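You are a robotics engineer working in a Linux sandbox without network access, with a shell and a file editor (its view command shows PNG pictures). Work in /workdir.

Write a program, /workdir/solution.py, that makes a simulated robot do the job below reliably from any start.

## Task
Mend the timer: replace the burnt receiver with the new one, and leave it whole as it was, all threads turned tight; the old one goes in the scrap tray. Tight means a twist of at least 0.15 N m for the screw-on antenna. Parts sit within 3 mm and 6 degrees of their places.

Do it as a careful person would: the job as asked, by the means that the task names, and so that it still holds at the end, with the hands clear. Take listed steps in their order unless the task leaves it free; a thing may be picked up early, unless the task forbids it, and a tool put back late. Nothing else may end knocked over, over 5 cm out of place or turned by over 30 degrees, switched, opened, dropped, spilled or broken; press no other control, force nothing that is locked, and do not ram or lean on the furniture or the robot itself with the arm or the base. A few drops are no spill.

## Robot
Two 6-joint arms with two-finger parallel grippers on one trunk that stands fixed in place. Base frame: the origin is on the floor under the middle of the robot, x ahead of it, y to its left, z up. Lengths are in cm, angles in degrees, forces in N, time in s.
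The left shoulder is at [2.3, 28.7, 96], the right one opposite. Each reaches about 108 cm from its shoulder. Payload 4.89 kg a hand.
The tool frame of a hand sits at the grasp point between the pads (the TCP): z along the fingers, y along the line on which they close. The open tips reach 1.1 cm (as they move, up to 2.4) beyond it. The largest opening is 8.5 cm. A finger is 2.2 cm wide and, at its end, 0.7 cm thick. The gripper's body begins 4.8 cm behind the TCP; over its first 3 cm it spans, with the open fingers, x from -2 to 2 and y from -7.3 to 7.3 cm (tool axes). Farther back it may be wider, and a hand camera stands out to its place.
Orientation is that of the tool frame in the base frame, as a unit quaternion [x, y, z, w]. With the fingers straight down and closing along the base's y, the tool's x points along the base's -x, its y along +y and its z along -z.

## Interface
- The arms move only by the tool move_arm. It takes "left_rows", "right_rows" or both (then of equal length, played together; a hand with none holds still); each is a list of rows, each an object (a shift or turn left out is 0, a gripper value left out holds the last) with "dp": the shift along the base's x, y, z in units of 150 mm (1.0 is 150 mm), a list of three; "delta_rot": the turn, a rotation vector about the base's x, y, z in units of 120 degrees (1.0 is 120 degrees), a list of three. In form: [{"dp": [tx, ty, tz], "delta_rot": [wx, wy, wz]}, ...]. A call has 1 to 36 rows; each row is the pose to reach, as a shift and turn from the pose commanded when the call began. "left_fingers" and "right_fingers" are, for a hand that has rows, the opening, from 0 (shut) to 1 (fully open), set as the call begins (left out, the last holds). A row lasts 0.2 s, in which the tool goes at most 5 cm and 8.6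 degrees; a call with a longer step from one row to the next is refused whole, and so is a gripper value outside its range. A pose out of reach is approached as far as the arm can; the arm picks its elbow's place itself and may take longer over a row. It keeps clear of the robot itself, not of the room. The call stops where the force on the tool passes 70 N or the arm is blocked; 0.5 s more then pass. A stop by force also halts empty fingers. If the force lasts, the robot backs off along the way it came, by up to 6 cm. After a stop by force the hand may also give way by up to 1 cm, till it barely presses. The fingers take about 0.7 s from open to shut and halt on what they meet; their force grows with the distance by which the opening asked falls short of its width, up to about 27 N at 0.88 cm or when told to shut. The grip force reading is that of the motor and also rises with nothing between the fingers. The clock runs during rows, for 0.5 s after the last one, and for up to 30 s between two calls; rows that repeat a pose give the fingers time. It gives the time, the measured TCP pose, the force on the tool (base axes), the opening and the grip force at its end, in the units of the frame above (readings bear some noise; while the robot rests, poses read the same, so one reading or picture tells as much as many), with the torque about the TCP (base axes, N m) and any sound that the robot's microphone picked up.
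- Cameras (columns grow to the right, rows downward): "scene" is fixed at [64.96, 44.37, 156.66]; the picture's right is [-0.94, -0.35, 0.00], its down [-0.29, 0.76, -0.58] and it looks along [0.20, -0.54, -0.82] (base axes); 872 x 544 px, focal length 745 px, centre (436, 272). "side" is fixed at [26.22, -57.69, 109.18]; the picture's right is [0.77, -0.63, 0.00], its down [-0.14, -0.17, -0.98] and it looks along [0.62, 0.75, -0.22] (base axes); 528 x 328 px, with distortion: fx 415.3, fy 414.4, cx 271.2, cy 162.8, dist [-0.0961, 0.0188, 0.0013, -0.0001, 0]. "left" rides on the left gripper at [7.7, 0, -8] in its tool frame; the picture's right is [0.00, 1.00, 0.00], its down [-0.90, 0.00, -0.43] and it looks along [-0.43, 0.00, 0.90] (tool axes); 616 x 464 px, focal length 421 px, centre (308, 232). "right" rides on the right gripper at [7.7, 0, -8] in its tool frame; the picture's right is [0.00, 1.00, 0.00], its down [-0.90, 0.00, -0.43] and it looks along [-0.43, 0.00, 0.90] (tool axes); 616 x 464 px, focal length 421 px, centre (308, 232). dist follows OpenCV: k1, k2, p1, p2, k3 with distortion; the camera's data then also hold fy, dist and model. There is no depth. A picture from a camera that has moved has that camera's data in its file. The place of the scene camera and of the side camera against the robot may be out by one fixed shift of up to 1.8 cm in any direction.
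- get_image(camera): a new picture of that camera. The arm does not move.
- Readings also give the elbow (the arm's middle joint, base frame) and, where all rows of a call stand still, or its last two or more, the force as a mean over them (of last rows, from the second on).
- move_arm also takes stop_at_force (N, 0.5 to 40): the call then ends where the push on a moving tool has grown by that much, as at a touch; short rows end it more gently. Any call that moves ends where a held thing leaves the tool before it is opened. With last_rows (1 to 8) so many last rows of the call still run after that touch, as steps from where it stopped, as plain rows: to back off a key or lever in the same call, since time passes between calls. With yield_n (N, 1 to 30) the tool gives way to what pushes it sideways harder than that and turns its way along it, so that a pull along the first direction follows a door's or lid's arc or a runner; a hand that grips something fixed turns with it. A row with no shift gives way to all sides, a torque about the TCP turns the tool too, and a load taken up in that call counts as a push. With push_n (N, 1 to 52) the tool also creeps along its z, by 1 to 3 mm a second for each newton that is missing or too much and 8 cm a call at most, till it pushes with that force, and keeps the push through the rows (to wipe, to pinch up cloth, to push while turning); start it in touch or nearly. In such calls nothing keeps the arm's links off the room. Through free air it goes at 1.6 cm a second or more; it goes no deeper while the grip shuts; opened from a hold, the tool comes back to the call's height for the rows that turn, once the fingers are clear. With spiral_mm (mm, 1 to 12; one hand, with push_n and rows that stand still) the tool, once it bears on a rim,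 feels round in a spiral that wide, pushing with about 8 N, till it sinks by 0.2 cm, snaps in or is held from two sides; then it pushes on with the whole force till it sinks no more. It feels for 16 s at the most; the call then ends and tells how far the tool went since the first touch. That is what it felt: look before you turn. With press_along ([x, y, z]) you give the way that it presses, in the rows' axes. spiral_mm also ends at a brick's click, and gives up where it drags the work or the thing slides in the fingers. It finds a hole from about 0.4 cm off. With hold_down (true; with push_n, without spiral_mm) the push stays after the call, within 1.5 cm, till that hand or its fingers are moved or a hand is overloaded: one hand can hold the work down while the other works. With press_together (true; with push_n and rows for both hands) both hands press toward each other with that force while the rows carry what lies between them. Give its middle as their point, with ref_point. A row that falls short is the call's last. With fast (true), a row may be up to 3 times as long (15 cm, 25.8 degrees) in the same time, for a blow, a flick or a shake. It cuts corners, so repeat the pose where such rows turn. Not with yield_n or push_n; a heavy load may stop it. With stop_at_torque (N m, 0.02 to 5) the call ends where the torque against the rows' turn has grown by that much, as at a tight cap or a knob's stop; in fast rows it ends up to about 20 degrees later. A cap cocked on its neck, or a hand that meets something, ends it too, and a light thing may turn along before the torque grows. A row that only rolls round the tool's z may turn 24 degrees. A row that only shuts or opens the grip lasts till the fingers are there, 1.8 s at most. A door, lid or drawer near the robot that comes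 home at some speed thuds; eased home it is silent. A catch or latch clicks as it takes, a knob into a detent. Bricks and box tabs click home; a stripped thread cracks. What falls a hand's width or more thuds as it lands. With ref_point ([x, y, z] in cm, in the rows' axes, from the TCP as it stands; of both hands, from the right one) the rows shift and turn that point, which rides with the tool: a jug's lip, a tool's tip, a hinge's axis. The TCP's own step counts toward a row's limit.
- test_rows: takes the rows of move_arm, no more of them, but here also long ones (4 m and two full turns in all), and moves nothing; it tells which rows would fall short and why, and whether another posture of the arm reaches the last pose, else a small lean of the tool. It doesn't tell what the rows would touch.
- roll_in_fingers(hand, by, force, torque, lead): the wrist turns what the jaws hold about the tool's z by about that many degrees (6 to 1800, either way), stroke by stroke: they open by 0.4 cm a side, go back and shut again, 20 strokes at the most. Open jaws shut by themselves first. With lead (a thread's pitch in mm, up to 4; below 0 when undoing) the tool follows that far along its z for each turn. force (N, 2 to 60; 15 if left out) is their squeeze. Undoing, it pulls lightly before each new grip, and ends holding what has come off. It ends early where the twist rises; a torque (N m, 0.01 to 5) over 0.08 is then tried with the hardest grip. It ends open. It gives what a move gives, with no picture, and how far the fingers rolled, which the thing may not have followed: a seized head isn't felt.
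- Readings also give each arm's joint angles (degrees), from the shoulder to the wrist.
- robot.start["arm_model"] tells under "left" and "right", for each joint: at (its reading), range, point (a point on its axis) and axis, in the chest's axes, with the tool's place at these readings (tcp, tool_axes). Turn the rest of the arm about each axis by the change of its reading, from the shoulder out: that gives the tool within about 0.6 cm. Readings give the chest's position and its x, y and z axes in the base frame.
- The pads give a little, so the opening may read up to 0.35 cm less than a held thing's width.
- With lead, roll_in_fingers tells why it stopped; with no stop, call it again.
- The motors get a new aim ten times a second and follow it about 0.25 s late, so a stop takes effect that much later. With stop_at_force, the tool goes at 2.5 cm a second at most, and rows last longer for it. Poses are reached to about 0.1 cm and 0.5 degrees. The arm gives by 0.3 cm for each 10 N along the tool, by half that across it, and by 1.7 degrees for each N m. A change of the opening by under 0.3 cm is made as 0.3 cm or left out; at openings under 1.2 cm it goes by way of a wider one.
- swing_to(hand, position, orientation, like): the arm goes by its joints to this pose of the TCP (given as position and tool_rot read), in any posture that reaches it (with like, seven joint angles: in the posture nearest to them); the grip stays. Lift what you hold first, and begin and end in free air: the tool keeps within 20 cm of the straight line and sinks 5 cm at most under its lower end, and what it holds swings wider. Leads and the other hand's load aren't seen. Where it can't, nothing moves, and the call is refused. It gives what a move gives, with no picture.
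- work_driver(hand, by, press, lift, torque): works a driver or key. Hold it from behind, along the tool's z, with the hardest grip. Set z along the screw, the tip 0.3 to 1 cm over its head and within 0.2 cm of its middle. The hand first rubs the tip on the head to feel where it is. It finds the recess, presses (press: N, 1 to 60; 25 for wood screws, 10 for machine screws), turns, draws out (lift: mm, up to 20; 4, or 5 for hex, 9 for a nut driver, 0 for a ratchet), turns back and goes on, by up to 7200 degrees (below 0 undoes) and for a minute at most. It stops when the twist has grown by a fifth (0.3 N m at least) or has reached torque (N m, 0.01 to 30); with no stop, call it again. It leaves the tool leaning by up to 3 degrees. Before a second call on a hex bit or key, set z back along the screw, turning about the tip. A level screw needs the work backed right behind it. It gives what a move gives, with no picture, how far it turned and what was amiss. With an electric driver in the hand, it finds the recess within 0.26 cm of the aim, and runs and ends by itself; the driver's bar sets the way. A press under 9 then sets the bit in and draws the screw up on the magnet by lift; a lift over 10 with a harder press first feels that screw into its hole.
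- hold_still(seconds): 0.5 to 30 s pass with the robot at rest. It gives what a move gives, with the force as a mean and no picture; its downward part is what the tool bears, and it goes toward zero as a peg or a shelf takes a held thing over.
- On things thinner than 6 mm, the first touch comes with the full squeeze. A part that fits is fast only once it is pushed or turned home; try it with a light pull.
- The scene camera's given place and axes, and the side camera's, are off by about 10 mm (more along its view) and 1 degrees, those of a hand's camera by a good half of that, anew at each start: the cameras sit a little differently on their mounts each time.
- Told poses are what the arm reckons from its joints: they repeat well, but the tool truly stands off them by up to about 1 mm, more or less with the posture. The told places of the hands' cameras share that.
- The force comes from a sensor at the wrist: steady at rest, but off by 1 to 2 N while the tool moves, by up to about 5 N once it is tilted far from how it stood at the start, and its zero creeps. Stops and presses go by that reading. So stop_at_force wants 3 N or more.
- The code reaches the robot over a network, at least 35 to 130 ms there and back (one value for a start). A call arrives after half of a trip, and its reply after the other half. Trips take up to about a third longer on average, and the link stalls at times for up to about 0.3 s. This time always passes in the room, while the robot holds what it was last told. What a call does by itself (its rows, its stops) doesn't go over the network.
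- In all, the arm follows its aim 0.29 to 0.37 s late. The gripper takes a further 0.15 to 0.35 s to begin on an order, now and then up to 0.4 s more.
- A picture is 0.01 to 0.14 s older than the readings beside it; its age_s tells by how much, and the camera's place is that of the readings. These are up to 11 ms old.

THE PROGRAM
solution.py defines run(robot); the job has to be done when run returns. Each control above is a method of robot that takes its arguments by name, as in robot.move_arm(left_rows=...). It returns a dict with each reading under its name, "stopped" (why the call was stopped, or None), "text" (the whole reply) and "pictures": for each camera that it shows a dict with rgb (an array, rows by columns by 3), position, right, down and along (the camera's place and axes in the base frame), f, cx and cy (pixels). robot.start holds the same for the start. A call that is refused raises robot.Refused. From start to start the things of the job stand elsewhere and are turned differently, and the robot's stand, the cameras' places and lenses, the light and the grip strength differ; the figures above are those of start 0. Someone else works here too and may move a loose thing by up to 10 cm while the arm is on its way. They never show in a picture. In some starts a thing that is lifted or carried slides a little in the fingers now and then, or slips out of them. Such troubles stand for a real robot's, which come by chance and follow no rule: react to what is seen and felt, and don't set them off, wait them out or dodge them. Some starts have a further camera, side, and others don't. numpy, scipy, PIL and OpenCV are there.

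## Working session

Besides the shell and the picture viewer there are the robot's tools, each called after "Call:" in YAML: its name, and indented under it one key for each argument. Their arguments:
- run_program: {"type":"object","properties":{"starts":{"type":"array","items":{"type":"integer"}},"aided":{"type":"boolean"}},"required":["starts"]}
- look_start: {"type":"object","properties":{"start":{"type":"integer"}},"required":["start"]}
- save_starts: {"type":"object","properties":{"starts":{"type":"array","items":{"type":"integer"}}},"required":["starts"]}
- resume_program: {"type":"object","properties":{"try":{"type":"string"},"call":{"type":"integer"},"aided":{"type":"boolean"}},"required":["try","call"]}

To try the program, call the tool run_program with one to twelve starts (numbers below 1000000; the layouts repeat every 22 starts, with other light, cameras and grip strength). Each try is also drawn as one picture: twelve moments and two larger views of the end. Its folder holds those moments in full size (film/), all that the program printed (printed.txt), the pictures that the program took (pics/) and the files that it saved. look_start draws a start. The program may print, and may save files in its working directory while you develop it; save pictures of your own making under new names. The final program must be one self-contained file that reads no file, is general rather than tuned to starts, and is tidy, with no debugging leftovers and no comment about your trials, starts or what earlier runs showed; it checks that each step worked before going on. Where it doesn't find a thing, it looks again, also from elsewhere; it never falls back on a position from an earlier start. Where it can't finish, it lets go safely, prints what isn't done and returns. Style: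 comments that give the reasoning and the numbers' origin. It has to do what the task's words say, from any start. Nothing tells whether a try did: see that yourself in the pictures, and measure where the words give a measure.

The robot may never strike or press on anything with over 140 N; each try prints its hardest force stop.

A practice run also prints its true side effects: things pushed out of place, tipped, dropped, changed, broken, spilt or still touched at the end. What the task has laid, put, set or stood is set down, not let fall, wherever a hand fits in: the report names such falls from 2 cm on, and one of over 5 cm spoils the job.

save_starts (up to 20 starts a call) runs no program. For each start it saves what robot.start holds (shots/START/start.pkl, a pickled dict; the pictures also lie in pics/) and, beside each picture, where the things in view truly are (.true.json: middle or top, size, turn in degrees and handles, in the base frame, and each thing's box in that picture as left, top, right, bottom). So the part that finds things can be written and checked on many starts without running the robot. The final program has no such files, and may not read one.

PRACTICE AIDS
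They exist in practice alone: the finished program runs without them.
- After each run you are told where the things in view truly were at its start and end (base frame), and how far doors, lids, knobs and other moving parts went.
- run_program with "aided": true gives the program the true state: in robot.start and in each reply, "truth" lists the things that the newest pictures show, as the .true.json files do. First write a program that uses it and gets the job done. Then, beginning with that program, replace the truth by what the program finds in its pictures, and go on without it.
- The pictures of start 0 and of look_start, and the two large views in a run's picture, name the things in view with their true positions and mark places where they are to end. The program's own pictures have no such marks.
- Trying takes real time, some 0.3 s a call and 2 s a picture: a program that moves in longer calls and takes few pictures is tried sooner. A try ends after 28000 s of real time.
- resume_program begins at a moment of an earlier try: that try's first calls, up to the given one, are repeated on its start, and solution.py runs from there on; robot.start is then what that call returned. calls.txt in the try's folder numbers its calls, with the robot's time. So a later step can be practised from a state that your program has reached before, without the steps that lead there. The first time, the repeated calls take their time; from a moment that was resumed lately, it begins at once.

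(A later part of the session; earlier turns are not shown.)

```bash
cd /workdir/dev; wc -l head.py core.py vis.py parts.py job.py log.py; cat head.py core.py
```

```text
    13 head.py
   244 core.py
   357 vis.py
   298 parts.py
   885 job.py
    93 log.py
  1890 total
"""Mend the timer: swap its burnt receiver for the new one, scrap the old one and put the timer together again.

The antenna screws onto a stud that comes up through the cover, and so holds the cover down. Hence the order:
antenna off, cover off, burnt receiver into the tray, new receiver into its socket, cover on, antenna tight.

The cameras' places are told to about 1 cm, while the parts fit with about 0.1 cm of play. So the fixed cameras
only give a first guess. Each hand's camera is calibrated on the cover, and every part is measured by fitting a
model of its edges to close pictures: before it is taken, while it is held and after it is let go. Every move
that may touch has a force stop. A step whose check fails, or whose part was moved or has slipped, is begun anew
from wherever the parts then are.

Lengths are in cm, angles in degrees and forces in N. A pose is a 4 x 4 frame, by default in the base frame.
"""
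from collections import namedtuple
from contextlib import suppress
from itertools import product

import cv2
import numpy as np
from scipy import ndimage
from scipy.optimize import least_squares
from scipy.spatial import cKDTree
from scipy.spatial.transform import Rotation

UP = np.array([0.0, 0.0, 1.0])
DOWN = np.diag([-1.0, 1.0, -1.0])   # fingers down, camera on the robot's side
WIDE_OPEN = 8.5                     # the fingers' largest opening


class Failed(Exception):
    """A step can't be finished; the text says why."""


class Astray(Exception):
    """A thing is not where it was thought to be: it was moved, or it slipped out of the fingers."""


def unit(v):
    return np.asarray(v, float) / np.linalg.norm(v)


def turn(axis, degrees):
    return Rotation.from_rotvec(unit(axis) * degrees, degrees=True).as_matrix()


def rotvec(R):
    return Rotation.from_matrix(R).as_rotvec(degrees=True)


def heading(v):
    return np.degrees(np.arctan2(v[1], v[0]))


def wrap(angle, period=360.0):
    return (angle + period / 2) % period - period / 2


def tool(yaw, tilt=0.0, roll=0.0):
    """Fingers down; yaw is where the camera looks, tilt leans the wrist to the camera's side."""
    return turn(UP, yaw) @ turn([0, 1, 0], -tilt) @ turn([1, 0, 0], roll) @ DOWN


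def corners(low, high, n=2):
    """A box's corners, or with n > 2 a lattice that fills it."""
    return np.stack(np.meshgrid(*np.linspace(low, high, n).T), -1).reshape(-1, 3)


def frame(p, R=np.eye(3)):
    M = np.eye(4)
    M[:3, :3], M[:3, 3] = R, p
    return M


def step_of(x):
    """Shift (cm) and rotation vector (degrees) as a frame."""
    return frame(x[:3], Rotation.from_rotvec(x[3:], degrees=True).as_matrix())


def apply(M, points):
    return np.asarray(points) @ M[:3, :3].T + M[:3, 3]


def raised(pose, by):
    return frame(UP * by) @ pose


# ---------------------------------------------------------------- the arms
class Arm:
    """One arm: its reach, its straight moves and its fingers."""

    def __init__(self, robot, name, readings):
        self.robot, self.name, self.readings = robot, name, readings
        # The links' lengths, from the joints in the arm's model. Shoulder, elbow and first wrist joint are parallel.
        model = robot.start["arm_model"][name]
        chest, axes = np.array(robot.start["chest position"]), np.array(robot.start["chest axes"])
        pt = chest + np.array(model["point"]) @ axes
        across = np.array(model["axis"][1]) @ axes
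        flat = lambda v: np.linalg.norm(v - across * (v @ across))
        tcp = chest + np.array(model["tcp"]) @ axes
        self.base = pt[0]
        self.upper, self.fore = flat(pt[3] - pt[1]), flat(pt[4] - pt[3])
        self.hand = (tcp - pt[5]) @ (np.array(model["tool_axes"][2]) @ axes)
        wrist = tcp - self.hand * (np.array(model["tool_axes"][2]) @ axes)
        self.link = np.linalg.norm(wrist - pt[5])
        self.offset = (wrist - self.base) @ across
        # Rows count from the commanded pose, which differs from the measured one by what the arm gives.
        self.aim_p, self.aim_R = self.p, self.R
        self.mount = self.told_mount = np.linalg.inv(self.pose) @ camera_frame(robot.start["pictures"][name])
        # Each arm stands off its told pose by its own 0.1 cm, so each measures the timer's frame for itself.
        self.timer = None
        # The thing in the fingers, the grip it was taken with, its pose in the tool frame and its width.
        self.held = self.grip = self.hold = None
        self.held_width = 0.0

    def read(self, key):
        return np.array(self.readings[f"{self.name}_{key}"], float)

    p = property(lambda self: self.read("position"))
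    R = property(lambda self: Rotation.from_quat(self.read("tool_rot")).as_matrix())
    pose = property(lambda self: frame(self.p, self.R))
    aim = property(lambda self: frame(self.aim_p, self.aim_R))
    width = property(lambda self: float(self.read("gripper_width")))

    @property
    def purchase(self):
        """How far the held thing could slide before it leaves the pads; no grip here is deeper than 3 cm."""
        return np.clip(tip_depth(self.held_width) - apply(self.hold, self.held.shape.at)[:, 2].min(), 0.5, 3.0)

    def picture(self):
        reply = self.robot.get_image(camera=self.name)
        return View(reply["pictures"][self.name], self)

    def _wrist(self, p, z):
        """Axis of the last joint but one, and the three wrist joints' places from the hand inward."""
        w = p - self.hand * z
        out = w - self.base
        pan = np.radians(heading(out)) - np.arcsin(np.clip(self.offset / np.hypot(*out[:2]), -1, 1))
        across = np.array([-np.sin(pan), np.cos(pan), 0.0])
        axis = unit(np.cross(z, across))
        return axis, np.array([w, w - self.link * axis, w - self.link * axis - self.offset * across])

    def wrist_joints(self, pose):
        return self._wrist(pose[:3, 3], pose[:3, 2])[1]

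    def slack(self, pose):
        """By how many cm the arm could stretch farther at this pose."""
        return self.upper + self.fore - np.linalg.norm(self.wrist_joints(pose)[2] - self.base)

    def leaned(self, pose, about=None, slack=0.6):
        """The pose with the wrist leaning toward the shoulder just enough to be in reach (known to 0.6 cm)."""
        about = pose[:3, 3] if about is None else about
        axis = np.cross(-UP, about - self.base)
        for angle in range(46):
            tried = frame(about, turn(axis, angle)) @ frame(-about) @ pose
            if self.slack(tried) > slack:
                break
        return tried

    def twist(self, p, R):
        """The last joint's angle at this pose, counted anticlockwise as seen from the wrist."""
        axis = self._wrist(p, R[:, 2])[0]
        return np.degrees(np.arctan2(np.cross(axis, R[:, 0]) @ R[:, 2], -axis @ R[:, 0]))

    def twisted(self, p, z, twist):
        """The orientation with the fingers along z and the last joint at this angle."""
        x = turn(-z, twist) @ -self._wrist(p, z)[0]
        return np.c_[x, np.cross(z, x), z]

    def _call(self, rows, end, **options):
        """One move_arm call that is meant to end at `end`. True if nothing stopped it; a lost load is raised."""
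        reply = self.robot.move_arm(**{f"{self.name}_rows": rows}, **options)
        self.readings.update(reply)
        # After a stop or a push the robot commands the pose where the tool stands.
        self.aim_p, self.aim_R = (self.p, self.R) if reply["stopped"] or "push_n" in options else end
        if self.held:
            if "left the tool" in (reply["stopped"] or "") or self.width < self.held_width / 2:
                thing, self.held = self.held, None
                thing.pose, thing.known = self.pose @ self.hold, False
                raise Astray(f"the {thing.name} slipped out")
            self.held.pose = self.pose @ self.hold
        return not reply["stopped"]

    def play(self, poses, opening=None, **options):
        """Run through the poses (p, R), a row each. True if nothing stopped the arm on the way."""
        if opening is not None:
            options[f"{self.name}_fingers"] = float(np.clip(opening / WIDE_OPEN, 0, 1))
        while poses:                        # a call takes 36 rows, in units of 15 cm and 120 degrees
            rows, last, spun = [], self.aim_R, 0.0
            for p, R in poses[:36]:
                # A row's turn is a rotation vector from the call's start, which flips at 180 degrees.
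                spun += np.linalg.norm(rotvec(R @ last.T))
                if spun > 175:
                    break
                last = R
                rows.append({"dp": ((p - self.aim_p) / 15).tolist(),
                             "delta_rot": (rotvec(R @ self.aim_R.T) / 120).tolist()})
            if not self._call(rows, poses[len(rows) - 1], **options):
                return False
            poses = poses[len(rows):]
        return True

    def way(self, p0, R0, p1, R1, step):
        """Rows along a straight line, each under the 8.6 degrees allowed. A small turn is made the shortest way;
        in a large one the last joint turns evenly between its two angles, so that it never runs out."""
        t0, t1 = self.twist(p0, R0), self.twist(p1, R1)
        z0, z1 = R0[:, 2], R1[:, 2]
        lean = np.degrees(np.arccos(np.clip(z0 @ z1, -1, 1)))
        whole = rotvec(R1 @ R0.T)
        n = int(max(1, np.ceil(np.linalg.norm(p1 - p0) / step)))
        if np.linalg.norm(whole) < 60 and abs(t1 - t0) < 120:
            n = int(max(n, np.ceil(np.linalg.norm(whole) / 7.5)))
            return [(p0 + (p1 - p0) * s, Rotation.from_rotvec(whole * s, degrees=True).as_matrix() @ R0)
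                    for s in np.arange(1, n + 1) / n]
        n = int(max(n, np.ceil((abs(t1 - t0) + lean) / 7.5)))
        while True:
            poses = [(p, self.twisted(p, unit(z), t))
                     for p, z, t in zip(*(np.linspace(a, b, n + 1) for a, b in ((p0, p1), (z0, z1), (t0, t1))))]
            if max(np.linalg.norm(rotvec(b[1] @ a[1].T)) for a, b in zip(poses, poses[1:])) < 8.3:
                return poses[1:]
            n += 2

    def go(self, *stations, step=3.0, rest=1, **options):
        """Straight lines through the stations, `step` cm a row, and `rest` still rows to settle."""
        poses, p, R = [], self.aim_p, self.aim_R
        for station in stations:
            poses += self.way(p, R, station[:3, 3], station[:3, :3], step)
            p, R = poses[-1]
        return self.play(poses + poses[-1:] * rest, **options)

    def shift(self, by, **options):
        return self.go(frame(self.aim_p + by, self.aim_R), **options)

    def steer(self, pose, **options):
        """Go to a pose nearby, making up for how far the arm now stands off its aim."""
        return self.go(frame(pose[:3, 3] + self.aim_p - self.p, pose[:3, :3] @ self.R.T @ self.aim_R), **options)

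    def roll(self, degrees, step=22, by=np.zeros(3), **options):
        """Turn the upright hand about its own axis, anticlockwise from above, while it shifts a little."""
        # A row may turn up to 24 degrees only if it all but stays in place.
        n = int(np.clip(np.ceil(max(abs(degrees) / step, np.linalg.norm(by) / 0.05)), 1, 36))
        rows = [{"dp": (by * s / 15).tolist(), "delta_rot": [0, 0, degrees * s / 120]}
                for s in (k / n for k in range(1, n + 1))]
        return self._call(rows, (self.aim_p + by, turn(UP, degrees) @ self.aim_R), **options)

    def press(self, force, spiral):
        """Push straight down, feeling round by `spiral` mm for the hole if the held part bears on its rim."""
        return self.play([(self.aim_p, self.aim_R)] * 3, push_n=force, spiral_mm=spiral, press_along=[0, 0, -1])

    def fingers(self, opening):
        """A single still row lasts until the fingers have arrived."""
        self.play([(self.aim_p, self.aim_R)], opening=opening)
        return self.width

    def let_go(self, opening):
        self.held = None
        self.fingers(opening)
```

```bash
cd /workdir/dev; cat parts.py
```

```text
# ---------------------------------------------------------------- the parts
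# The sizes are those of the parts themselves, as measured in close pictures; none tells where a part stands.
# Each part's frame sits in the middle of its underside, z up.
def cover_shape(marks):
    """x across, y along; its marks are seven vents at either end of the top, and the opening underneath."""
    shape = Shape().box((-2.8, -7.9, 0), (2.8, 7.9, 5.2), ORANGE, gap=0.6, trim=0.3, crease=False)
    square = np.array([(-1, -1, 0), (1, -1, 0), (1, 1, 0), (-1, 1, 0)])
    if marks:
        for y in np.outer([-1, 1], 3.4 + 0.6 * np.arange(7)).ravel():
            shape.patch(square * [1.6, 0.085, 0] + [0, y, 5.2], UP, -ORANGE, 0.8)
        shape.patch(square * [2.56, 7.66, 0], -UP, ANY, 0.6)
    return shape.done()


def card_shape(can, board):
    """x along the slot, y through the card: the metal can, the circuit board and its tongue."""
    return (Shape().box((-1.29, -0.39, 1.3), (1.29, 0.39, 3.8), can, gap=0.12, trim=0.06)
            .box((-1.49, -0.075, 0.8), (1.49, 0.075, 3.75), board, gap=0.12, trim=0.02, crease=False)
            .box((-1.1, -0.075, 0), (1.1, 0.075, 0.8), ANY, gap=0.12, trim=0.02, crease=False, skip=[(2, 1)]).done())


def sockets_shape():
    """The four beige sockets, in the timer's frame (x to the back, y along it, z = 0 on the table)."""
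    shape = Shape()
    for y in SLOTS:
        shape.box((-1.58, y - 0.47, 2.1), (1.58, y + 0.47, 2.9), unit([1, 1, 0]), gap=0.15, trim=0.05)
    shape.solids.append((np.array([-2.6, -7.7, 0]), np.array([2.6, 7.7, 2.0])))     # the board they stand on
    return shape.done()


def tray_shape():
    """It is rounded underneath, so its outline begins a little above the table. Only its walls hide anything."""
    shape = Shape().box((-3.98, -4.81, 0.34), (3.98, 4.81, 2.32), RED, gap=0.4, trim=0.8, crease=False)
    (low, high), shape.solids = shape.solids[0], []
    for inward in np.eye(3)[:2] * (high - low - 0.4):
        shape.solids += [(low, high - inward), (low + inward, high)]
    return shape.done()


SLOTS = (-5.8, -2.6, 2.6, 5.8)      # the sockets' places along the timer, from the stud in its middle
# Heights over the table: the seated parts' undersides, the stud's tip, the card in its holder, the tray's floor.
SEAT_COVER, SEAT_CARD, SEAT_ANTENNA, STUD_TOP, HOLDER_CARD, TRAY_FLOOR = 1.4, 2.2, 6.6, 7.4, 0.8, 0.4
COVER_BOX, COVER = cover_shape(False), cover_shape(True)
CARD, BURNT = card_shape(ANY, GREEN), card_shape(DARK, DARK)
SOCKETS, TRAY = sockets_shape(), tray_shape()
HOLDER = Shape().box((-2.79, -2.79, 0.14), (2.79, 2.79, 0.51), DARK, gap=0.3, trim=0.3, crease=False).done()
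# The antenna's black body on its narrower brass foot.
ANTENNA = (Shape().lathe([(1.39, 0.92), (1.39, 2.0), (1.31, 3.53), (1.02, 4.1)], DARK)
           .lathe([(1.1, 0.02), (1.1, 0.9)], BRASS).done())
LEVEL = np.eye(3)


def nearer(view, pose, by):
    return frame(unit(view.camera[:3, 3] - pose[:3, 3]) * by) @ pose


def spot_cover(view):
    """Places where a picture shows the upright cover, best first; its size tells how far away it is.

    The leaflet's drawings of it are half its size, so they come out far below any table, under 45 cm.
    """
    found = []
    for pixel, area in blobs(hued(view, 8, 40) & view.open_sight())[:6]:
        distance = view.f * np.sqrt(110 / area)          # it shows about 110 cm2 from any side
        if distance > 190:                               # no camera is that far from anything within reach
            break
        middle = apply(view.camera, np.r_[(pixel - view.centre) / view.f, 1] * distance)
        tries = [slide(COVER_BOX, view, nearer(view, frame(middle - UP * 2.6, turn(UP, yaw)), by * distance), 3, 5)
                 for yaw in range(0, 180, 10) for by in (-0.16, -0.08, 0, 0.08, 0.16, 0.28)]
        for pose in best_of(tries, 3):
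            pose, share = fit(COVER_BOX, [view], pose, [4, 4, 4, 0, 0, 6], (8, 6, 4, 3, 2))
            if share > 0.5 and pose[2, 3] > 45:
                found.append((share, pose))
    return best_of(found, 6)


def sight_cover(view, guess, reach=3.5):
    """The cover's pose from one picture. The vents repeat, so its outline has to fit first."""
    pose, = best_of(slide(COVER_BOX, view, nearer(view, guess, by), reach, 6) for by in np.linspace(-1, 1, 7) * reach)
    pose, _ = fit(COVER_BOX, [view], pose, [0.5, 0.5, 1, 2, 2, 4], (14, 10, 7, 5, 3))
    return fit(COVER, [view], pose, [0.5, 0.5, 1, 4, 4, 4], (3, 3, 2, 2, 2))


def which_way_up(views, pose, others):
    """The cover's outline is much the same whichever face is up; its marks tell."""
    tries = []
    for roll in (0, 90, 180, 270):
        rolled = pose @ COVER.about_middle(turn([0, 1, 0], roll))
        rolled, _ = fit(COVER_BOX, views, rolled, [0.3, 0.3, 0.3, 3, 3, 3], others=others)
        rolled, share = fit(COVER, views, rolled, [0.1, 0.1, 0.1, 1, 1, 1], (3, 2, 2), others)
        # Each edge that should show counts for or against, so a face that is turned away earns nothing.
        tries.append(((share - 0.6) * sum(len(outline(COVER, rolled, view, others)[0]) for view in views), rolled))
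    return best_of(tries)[0]


def calibrate(arm, sightings, seat):
    """Find where the hand's camera truly sits, and where the seated cover is for this arm.

    Each sighting is a hand pose and the cover's pose in the camera's frame. The cover is level and
    stays put, so only the right mount makes all of them agree. Returns the seat and the misfit (cm).
    """
    def poses(x):
        return arm.told_mount @ step_of(x[:6]), seat @ step_of(np.r_[x[6:9], 0, 0, x[9]])

    def misfits(x):
        mount, cover = poses(x)
        rows = [x[:3] / 0.8, x[3:6] / 0.6]               # the told mount is good to 0.8 cm and 0.6 degrees
        for hand, seen in sightings:
            # From 22 cm the top is sighted to 0.04 cm and 0.25 degrees, from farther off much worse.
            off = np.linalg.inv(cover @ frame(UP * 5.2)) @ hand @ mount @ seen @ frame(UP * 5.2)
            weight = min(1, 26 / np.linalg.norm(apply(seen, UP * 5.2))) ** 4
            rows += [off[:3, 3] / 0.04 * weight, rotvec(off[:3, :3]) / 0.25 * weight]
        return np.concatenate(rows)

    solution = least_squares(misfits, np.zeros(10))
    arm.mount, cover = poses(solution.x)
    return cover, 0.04 * np.abs(solution.fun[6:].reshape(-1, 6)[:, :3]).max()


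class Thing:
    """A loose thing: how it looks, how it is handled, and where it was last seen.

    mask picks out its colour, of which a picture shows `area` cm2; blur is how finely it is seen (px), and
    it looks the same after a turn by `period` degrees. Where it is, at least the share `least` of its edges shows.
    It can be set down in its stances, and is lifted straight by `rise` cm with at most `pull` N.
    """

    def __init__(self, name, shape, mask, area, blur, period, stances=(), grips=(), rise=0.0, pull=0.0, least=0.55):
        self.name, self.shape, self.mask, self.area, self.blur, self.period = name, shape, mask, area, blur, period
        self.stances, self.grips, self.rise, self.pull = [shape.resting(R) for R in stances], grips, rise, pull
        self.least, self.pose, self.known = least, None, False

    middle = property(lambda self: apply(self.pose, self.shape.middle))
    points = property(lambda self: apply(self.pose, self.shape.at))

    def patches(self, view, height, clouds=()):
        """Where patches of its colour and size are, if they lie at this height; the clouds are other things."""
        found = blobs(self.mask(view) & view.open_sight(clouds))[:25]
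        spots = [(view.hit(pixel, height), count) for pixel, count in found]
        return [spot for spot, count in spots if self.area[0] < count * view.pixel_area(spot) < self.area[1]]

    def standing_at(self, view, spot, floor):
        """(share, pose) if it stands upright on the floor near this spot."""
        tries = [slide(self.shape, view, frame([*spot[:2], floor], turn(UP, yaw)), 2.2, self.blur, LEVEL[:2])
                 for yaw in range(0, self.period, 10)]
        return likeliest(fit(self.shape, [view], pose, [0.5, 0.5, 0, 0, 0, 8], (self.blur + 2, 4, 3, 2, 2))[::-1]
                         for pose in best_of(tries, 4))

    def lying_at(self, views, spot, floor, others, clouds):
        """(share, pose) however it lies near this spot, from several pictures."""
        shape, size = self.shape, self.shape.high[1]
        valid = [view.open_sight(clouds) for view in views]
        masks = [(self.mask(view) & ok).astype(np.float32) for view, ok in zip(views, valid)]
        # It is about where all the pictures show most of its colour.
        points = corners([spot[0] - 4, spot[1] - 4, floor + 0.4], [spot[0] + 4, spot[1] + 4, floor + 10], 21)
        points = points[~sunk(points, others)]
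        votes = sum(np.log(0.003 + sample(cv2.GaussianBlur(mask, (0, 0), 10 + 4 * size), view.project(points)))
                    for view, mask in zip(views, masks))
        point = points[np.argmax(votes - 0.02 * np.linalg.norm(points - spot, axis=1))]
        poses = [frame(point, turn(UP, yaw) @ turn([0, 1, 0], tilt) @ turn(UP, spin)) @ frame(-shape.middle)
                 for tilt in range(0, 181, 15) for spin in range(0, self.period, 15)
                 for yaw in np.linspace(0, 360, 1 + int(23.9 * np.sin(np.radians(tilt))), endpoint=False)]
        # First every turn within 2.4 cm of there; then the best ones again, close by and turned a little each way.
        rounds = (2.4, self.blur + 2, 0, 100), (0.6, self.blur, 6, 25), (0.4, self.blur, 3, 10)
        for reach, blur, nudge, count in rounds:
            edges = [Edges(view, blur, ok) for view, ok in zip(views, valid)]
            moves = corners([-reach] * 3, [reach] * 3, 11 if nudge else 25)
            shifts = [view.project(point + moves) - view.project(point) for view in views]
            nudges = [np.eye(4)] + [shape.about_middle(turn(axis, nudge)) for axis in np.r_[LEVEL, -LEVEL] if nudge]

            def placed(pose):
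                score = sum(e.scores(shape, pose, shift, others if nudge else ()) for e, shift in zip(edges, shifts))
                score[moves[:, 2] + apply(pose, shape.at)[:, 2].min() < floor - 0.6] = 0
                return score.max(), frame(moves[score.argmax()]) @ pose

            poses = best_of((likeliest(placed(pose @ by) for by in nudges) for pose in poses), count)
        tries = []
        for pose in poses:
            pose, share = fit(shape, views, pose, [0.5, 0.5, 0.5, 10, 10, 10], (self.blur + 3, 4, 3, 2, 2), others)
            # The two receivers have one shape, so the colour has to be there too.
            body = apply(pose, shape.at)
            seen = max(mask[view.covered([body])].sum() * view.pixel_area(point) for view, mask in zip(views, masks))
            tries.append((share * (seen > self.area[0] and sunk(body, others).mean() < 0.1), pose))
        return likeliest(tries)


class TableMap:
    """Which parts of the table top round the timer were seen to be bare, in cells of 0.25 cm."""

    def __init__(self, timer, views):
        self.timer, self.grid = timer, np.arange(-40, 40, 0.25)
        cells = np.stack(np.meshgrid(self.grid, self.grid, [0.0], indexing="ij"), -1)[:, :, 0]
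        # The strips before and behind the timer are mostly bare; from there the even surface is followed
        # until an edge ends it: a thing, the leaflet or the table's rim.
        seed = (np.abs(np.abs(cells[..., 0]) - 5) < 1) & (np.abs(cells[..., 1]) < 9)
        self.bare = np.zeros(seed.shape, bool)
        for view in views + views:
            uv = view.project(apply(timer, cells))
            shown = sample(np.pad(view.open_sight()[3:-3, 3:-3], 3).astype(np.uint8) * 255, uv) > 250
            colour = np.log(cv2.GaussianBlur(sample(view.smooth, uv), (0, 0), 0.8) + 10)
            # In logarithms, so that the light doesn't matter: colours alike to 35 %, and under 2.5 % change a cell.
            grey = np.ptp(colour, axis=2) < 0.35
            even = np.hypot(*np.gradient(colour, axis=(0, 1))).max(2) < 0.025
            regions, _ = ndimage.label(shown & grey & even)
            overlap = np.bincount(regions[(seed & (cells[..., 0] < 0)) | self.bare], minlength=regions.max() + 1)
            overlap[0] = 0
            self.bare |= overlap[regions] > max(60, overlap.max() / 4)
        # Specks and scratches under about 1 cm across are no obstacles.
        holes, _ = ndimage.label(~self.bare)
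        self.bare |= np.bincount(holes.ravel())[holes] < 40
        self.clear = ndimage.distance_transform_edt(self.bare) * 0.25
        # The bare table ends at the leaflet's foot, a line; things before it only ever make it seem nearer.
        along = np.flatnonzero(np.abs(self.grid) < 16)
        ends = np.where(self.bare[:, along], self.grid[:, None], -40).max(0)
        lines = [(slope, np.percentile(ends - slope * self.grid[along], 80)) for slope in np.linspace(-0.4, 0.4, 41)]
        self.leaflet = max(lines, key=lambda line: np.sum(np.abs(ends - line[0] * self.grid[along] - line[1]) < 0.5))

    def into_leaflet(self, points):
        """How far points lie behind the leaflet's face, which leans back by nearly 30 degrees."""
        x, y, z = np.moveaxis(apply(np.linalg.inv(self.timer), points), -1, 0)
        return x - self.leaflet[0] * y - self.leaflet[1] - 0.5 * z

    def room(self, points):
        """How far each point is from anything but bare table."""
        index = np.round((apply(np.linalg.inv(self.timer), points)[..., :2] - self.grid[0]) / 0.25).astype(int)
        index = np.clip(index, 0, len(self.grid) - 1)
        return self.clear[index[..., 0], index[..., 1]]


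# ---------------------------------------------------------------- grips
# pose: the tool in the thing's frame; width: what the shut fingers should read; cost: how much it is disliked.
Grip = namedtuple("Grip", "pose opening width cost")


def grip_at(point, R, back, opening, width, cost):
    """A grip whose TCP lies `back` cm short of the point."""
    return Grip(frame(np.array(point) - R[:, 2] * back, R), opening, width, cost)


def grips_round(point, across, start, angles, past, opening, width, cost):
    """Grips that close along `across` and come in along `start` turned about it, till the tips are `past` cm
    beyond the point; each with the camera on either side."""
    ways = [(unit(across) * side, turn(across, angle) @ unit(start)) for angle in angles for side in (1, -1)]
    return [grip_at(point, np.c_[np.cross(y, z), y, z], tip_depth(width) - past, opening, width, cost) for y, z in ways]


def shallow(grip):
    """The same for a card that lies flat: the pads end 0.15 cm short of its lower face."""
    x, _, z = grip.pose[1, :3]
    return grip._replace(pose=frame([0, -np.sign(z) * (1.1 * abs(x) - 0.25), 0]) @ grip.pose)


# The first grips of each part are the everyday ones. The dearer ones are for a part that has fallen.
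X, Y = LEVEL[:2]
ALL_ROUND = np.arange(0, 360, 22.5)
# Across the cover's middle; leaning the other way would bring the camera too near its top. Held aslant by a corner,
# it can be stood on its end, and from there laid down the right way up.
COVER_GRIPS = [grip_at([0, 0, 4.1], tool(yaw, tilt), 0, 8.0, 5.6, -tilt / 2)
               for yaw in (90, -90) for tilt in (0, -10, -20, -30)]
COVER_CORNERS = [grip for across, side, width in ((X, UP * 1.1, 5.6), (UP, X * 1.3, 5.2))
                 for end in (Y, -Y) for face in (side, -side)
                 for grip in grips_round(COVER.middle + end * 6.4 + face, across, -end - unit(face), (-12, 0, 12), 0.5,
                                         width + 1.6, width, 25)]
# By the card's faces, with the tips just past the can's middle. Opened wider than 1.45 cm, or leaning less than
# 22 degrees, a finger's shoulder would meet the stud beside the inner slots. Else by its edges or its ends.
CARD_GRIPS = ([grip_at([0, 0, 2.6], tool(yaw, tilt), 1.95, 1.45, 0.8, (tilt - 22) / 2)
               for yaw in (0, 180) for tilt in (22, 28, 35, 45)]
              + grips_round([0, 0, 2.6], Y, -UP, ALL_ROUND, 0.45, 1.45, 0.8, 18)
              + grips_round([0, 0, 2.3], X, -UP, ALL_ROUND, 0.7, 4.0, 2.95, 22)
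              + [shallow(grip) for face in (Y, -Y) for grip in
                 grips_round([0, 0, 2.9], X, face, range(-60, 61, 15), 0, 4.0, 2.95, 26)
                 + grips_round([0, 0, 1.7], X, face, range(-60, 61, 15), 0, 4.0, 2.95, 26)
                 + grips_round([0, 0, 1.9], UP, face, range(-45, 46, 15), 0, 4.8, 3.8, 35)])
# Down the antenna's axis, the tips 0.35 cm over its foot. Else with the tips past its axis, or by its ends.
ANTENNA_GRIPS = [grip_at([0, 0, 2.7], tool(yaw), 0, 4.6, 2.75, 0) for yaw in range(0, 360, 45)]
ANTENNA_GRIP = ANTENNA_GRIPS[0]
ANTENNA_LOOSE = 4.2                 # an opening at which the fingers turn freely round it, 0.7 cm off either side
ANTENNA_ASLANT = ([grip_at([0, 0, 2.1], tool(yaw, tilt), 1.9, 4.0, 2.75, 22) for yaw in range(0, 360, 30)
                   for tilt in (35, 45, 55, 90, 135, 180, -35, -45, -55, -90, -135)]
                  + grips_round([0, 0, 2.05], UP, X, ALL_ROUND, 0.5, 5.2, 4.1, 35))


def things():
    """Antenna, cover, burnt and new receiver, the new one's holder and the scrap tray."""
    over_x, over_y = turn(X, 90), turn(Y, 90)
    card = dict(blur=3, period=180, stances=(over_x, over_x.T, over_y, over_y.T), grips=CARD_GRIPS, least=0.4,
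                rise=1.6, pull=30)                       # twice the tongue's length; a push fit takes up to 30 N
    # The cover has to rise till it is clear of the stud, the antenna by the 0.8 cm that the stud stands in it.
    return (Thing("antenna", ANTENNA, blackish, (2.5, 30), 4, 1, (LEVEL, over_y.T),
                  ANTENNA_GRIPS + ANTENNA_ASLANT, 1.2, 8),
            Thing("cover", COVER_BOX, lambda view: hued(view, 8, 40), (25, 260), 7, 180, (LEVEL, over_x, over_x.T),
                  COVER_GRIPS + COVER_CORNERS, STUD_TOP - SEAT_COVER + 0.8, 15),
            Thing("burnt receiver", BURNT, lambda view: blackish(view) | hued(view, 38, 70), (1, 30), **card),
            Thing("new receiver", CARD, lambda view: hued(view, 90, 175, 0.3), (0.08, 6), **card),
            Thing("holder", HOLDER, blackish, (10, 60), 4, 90),
            Thing("scrap tray", TRAY, lambda view: hued(view, -30, 8), (25, 180), 6, 180))
```

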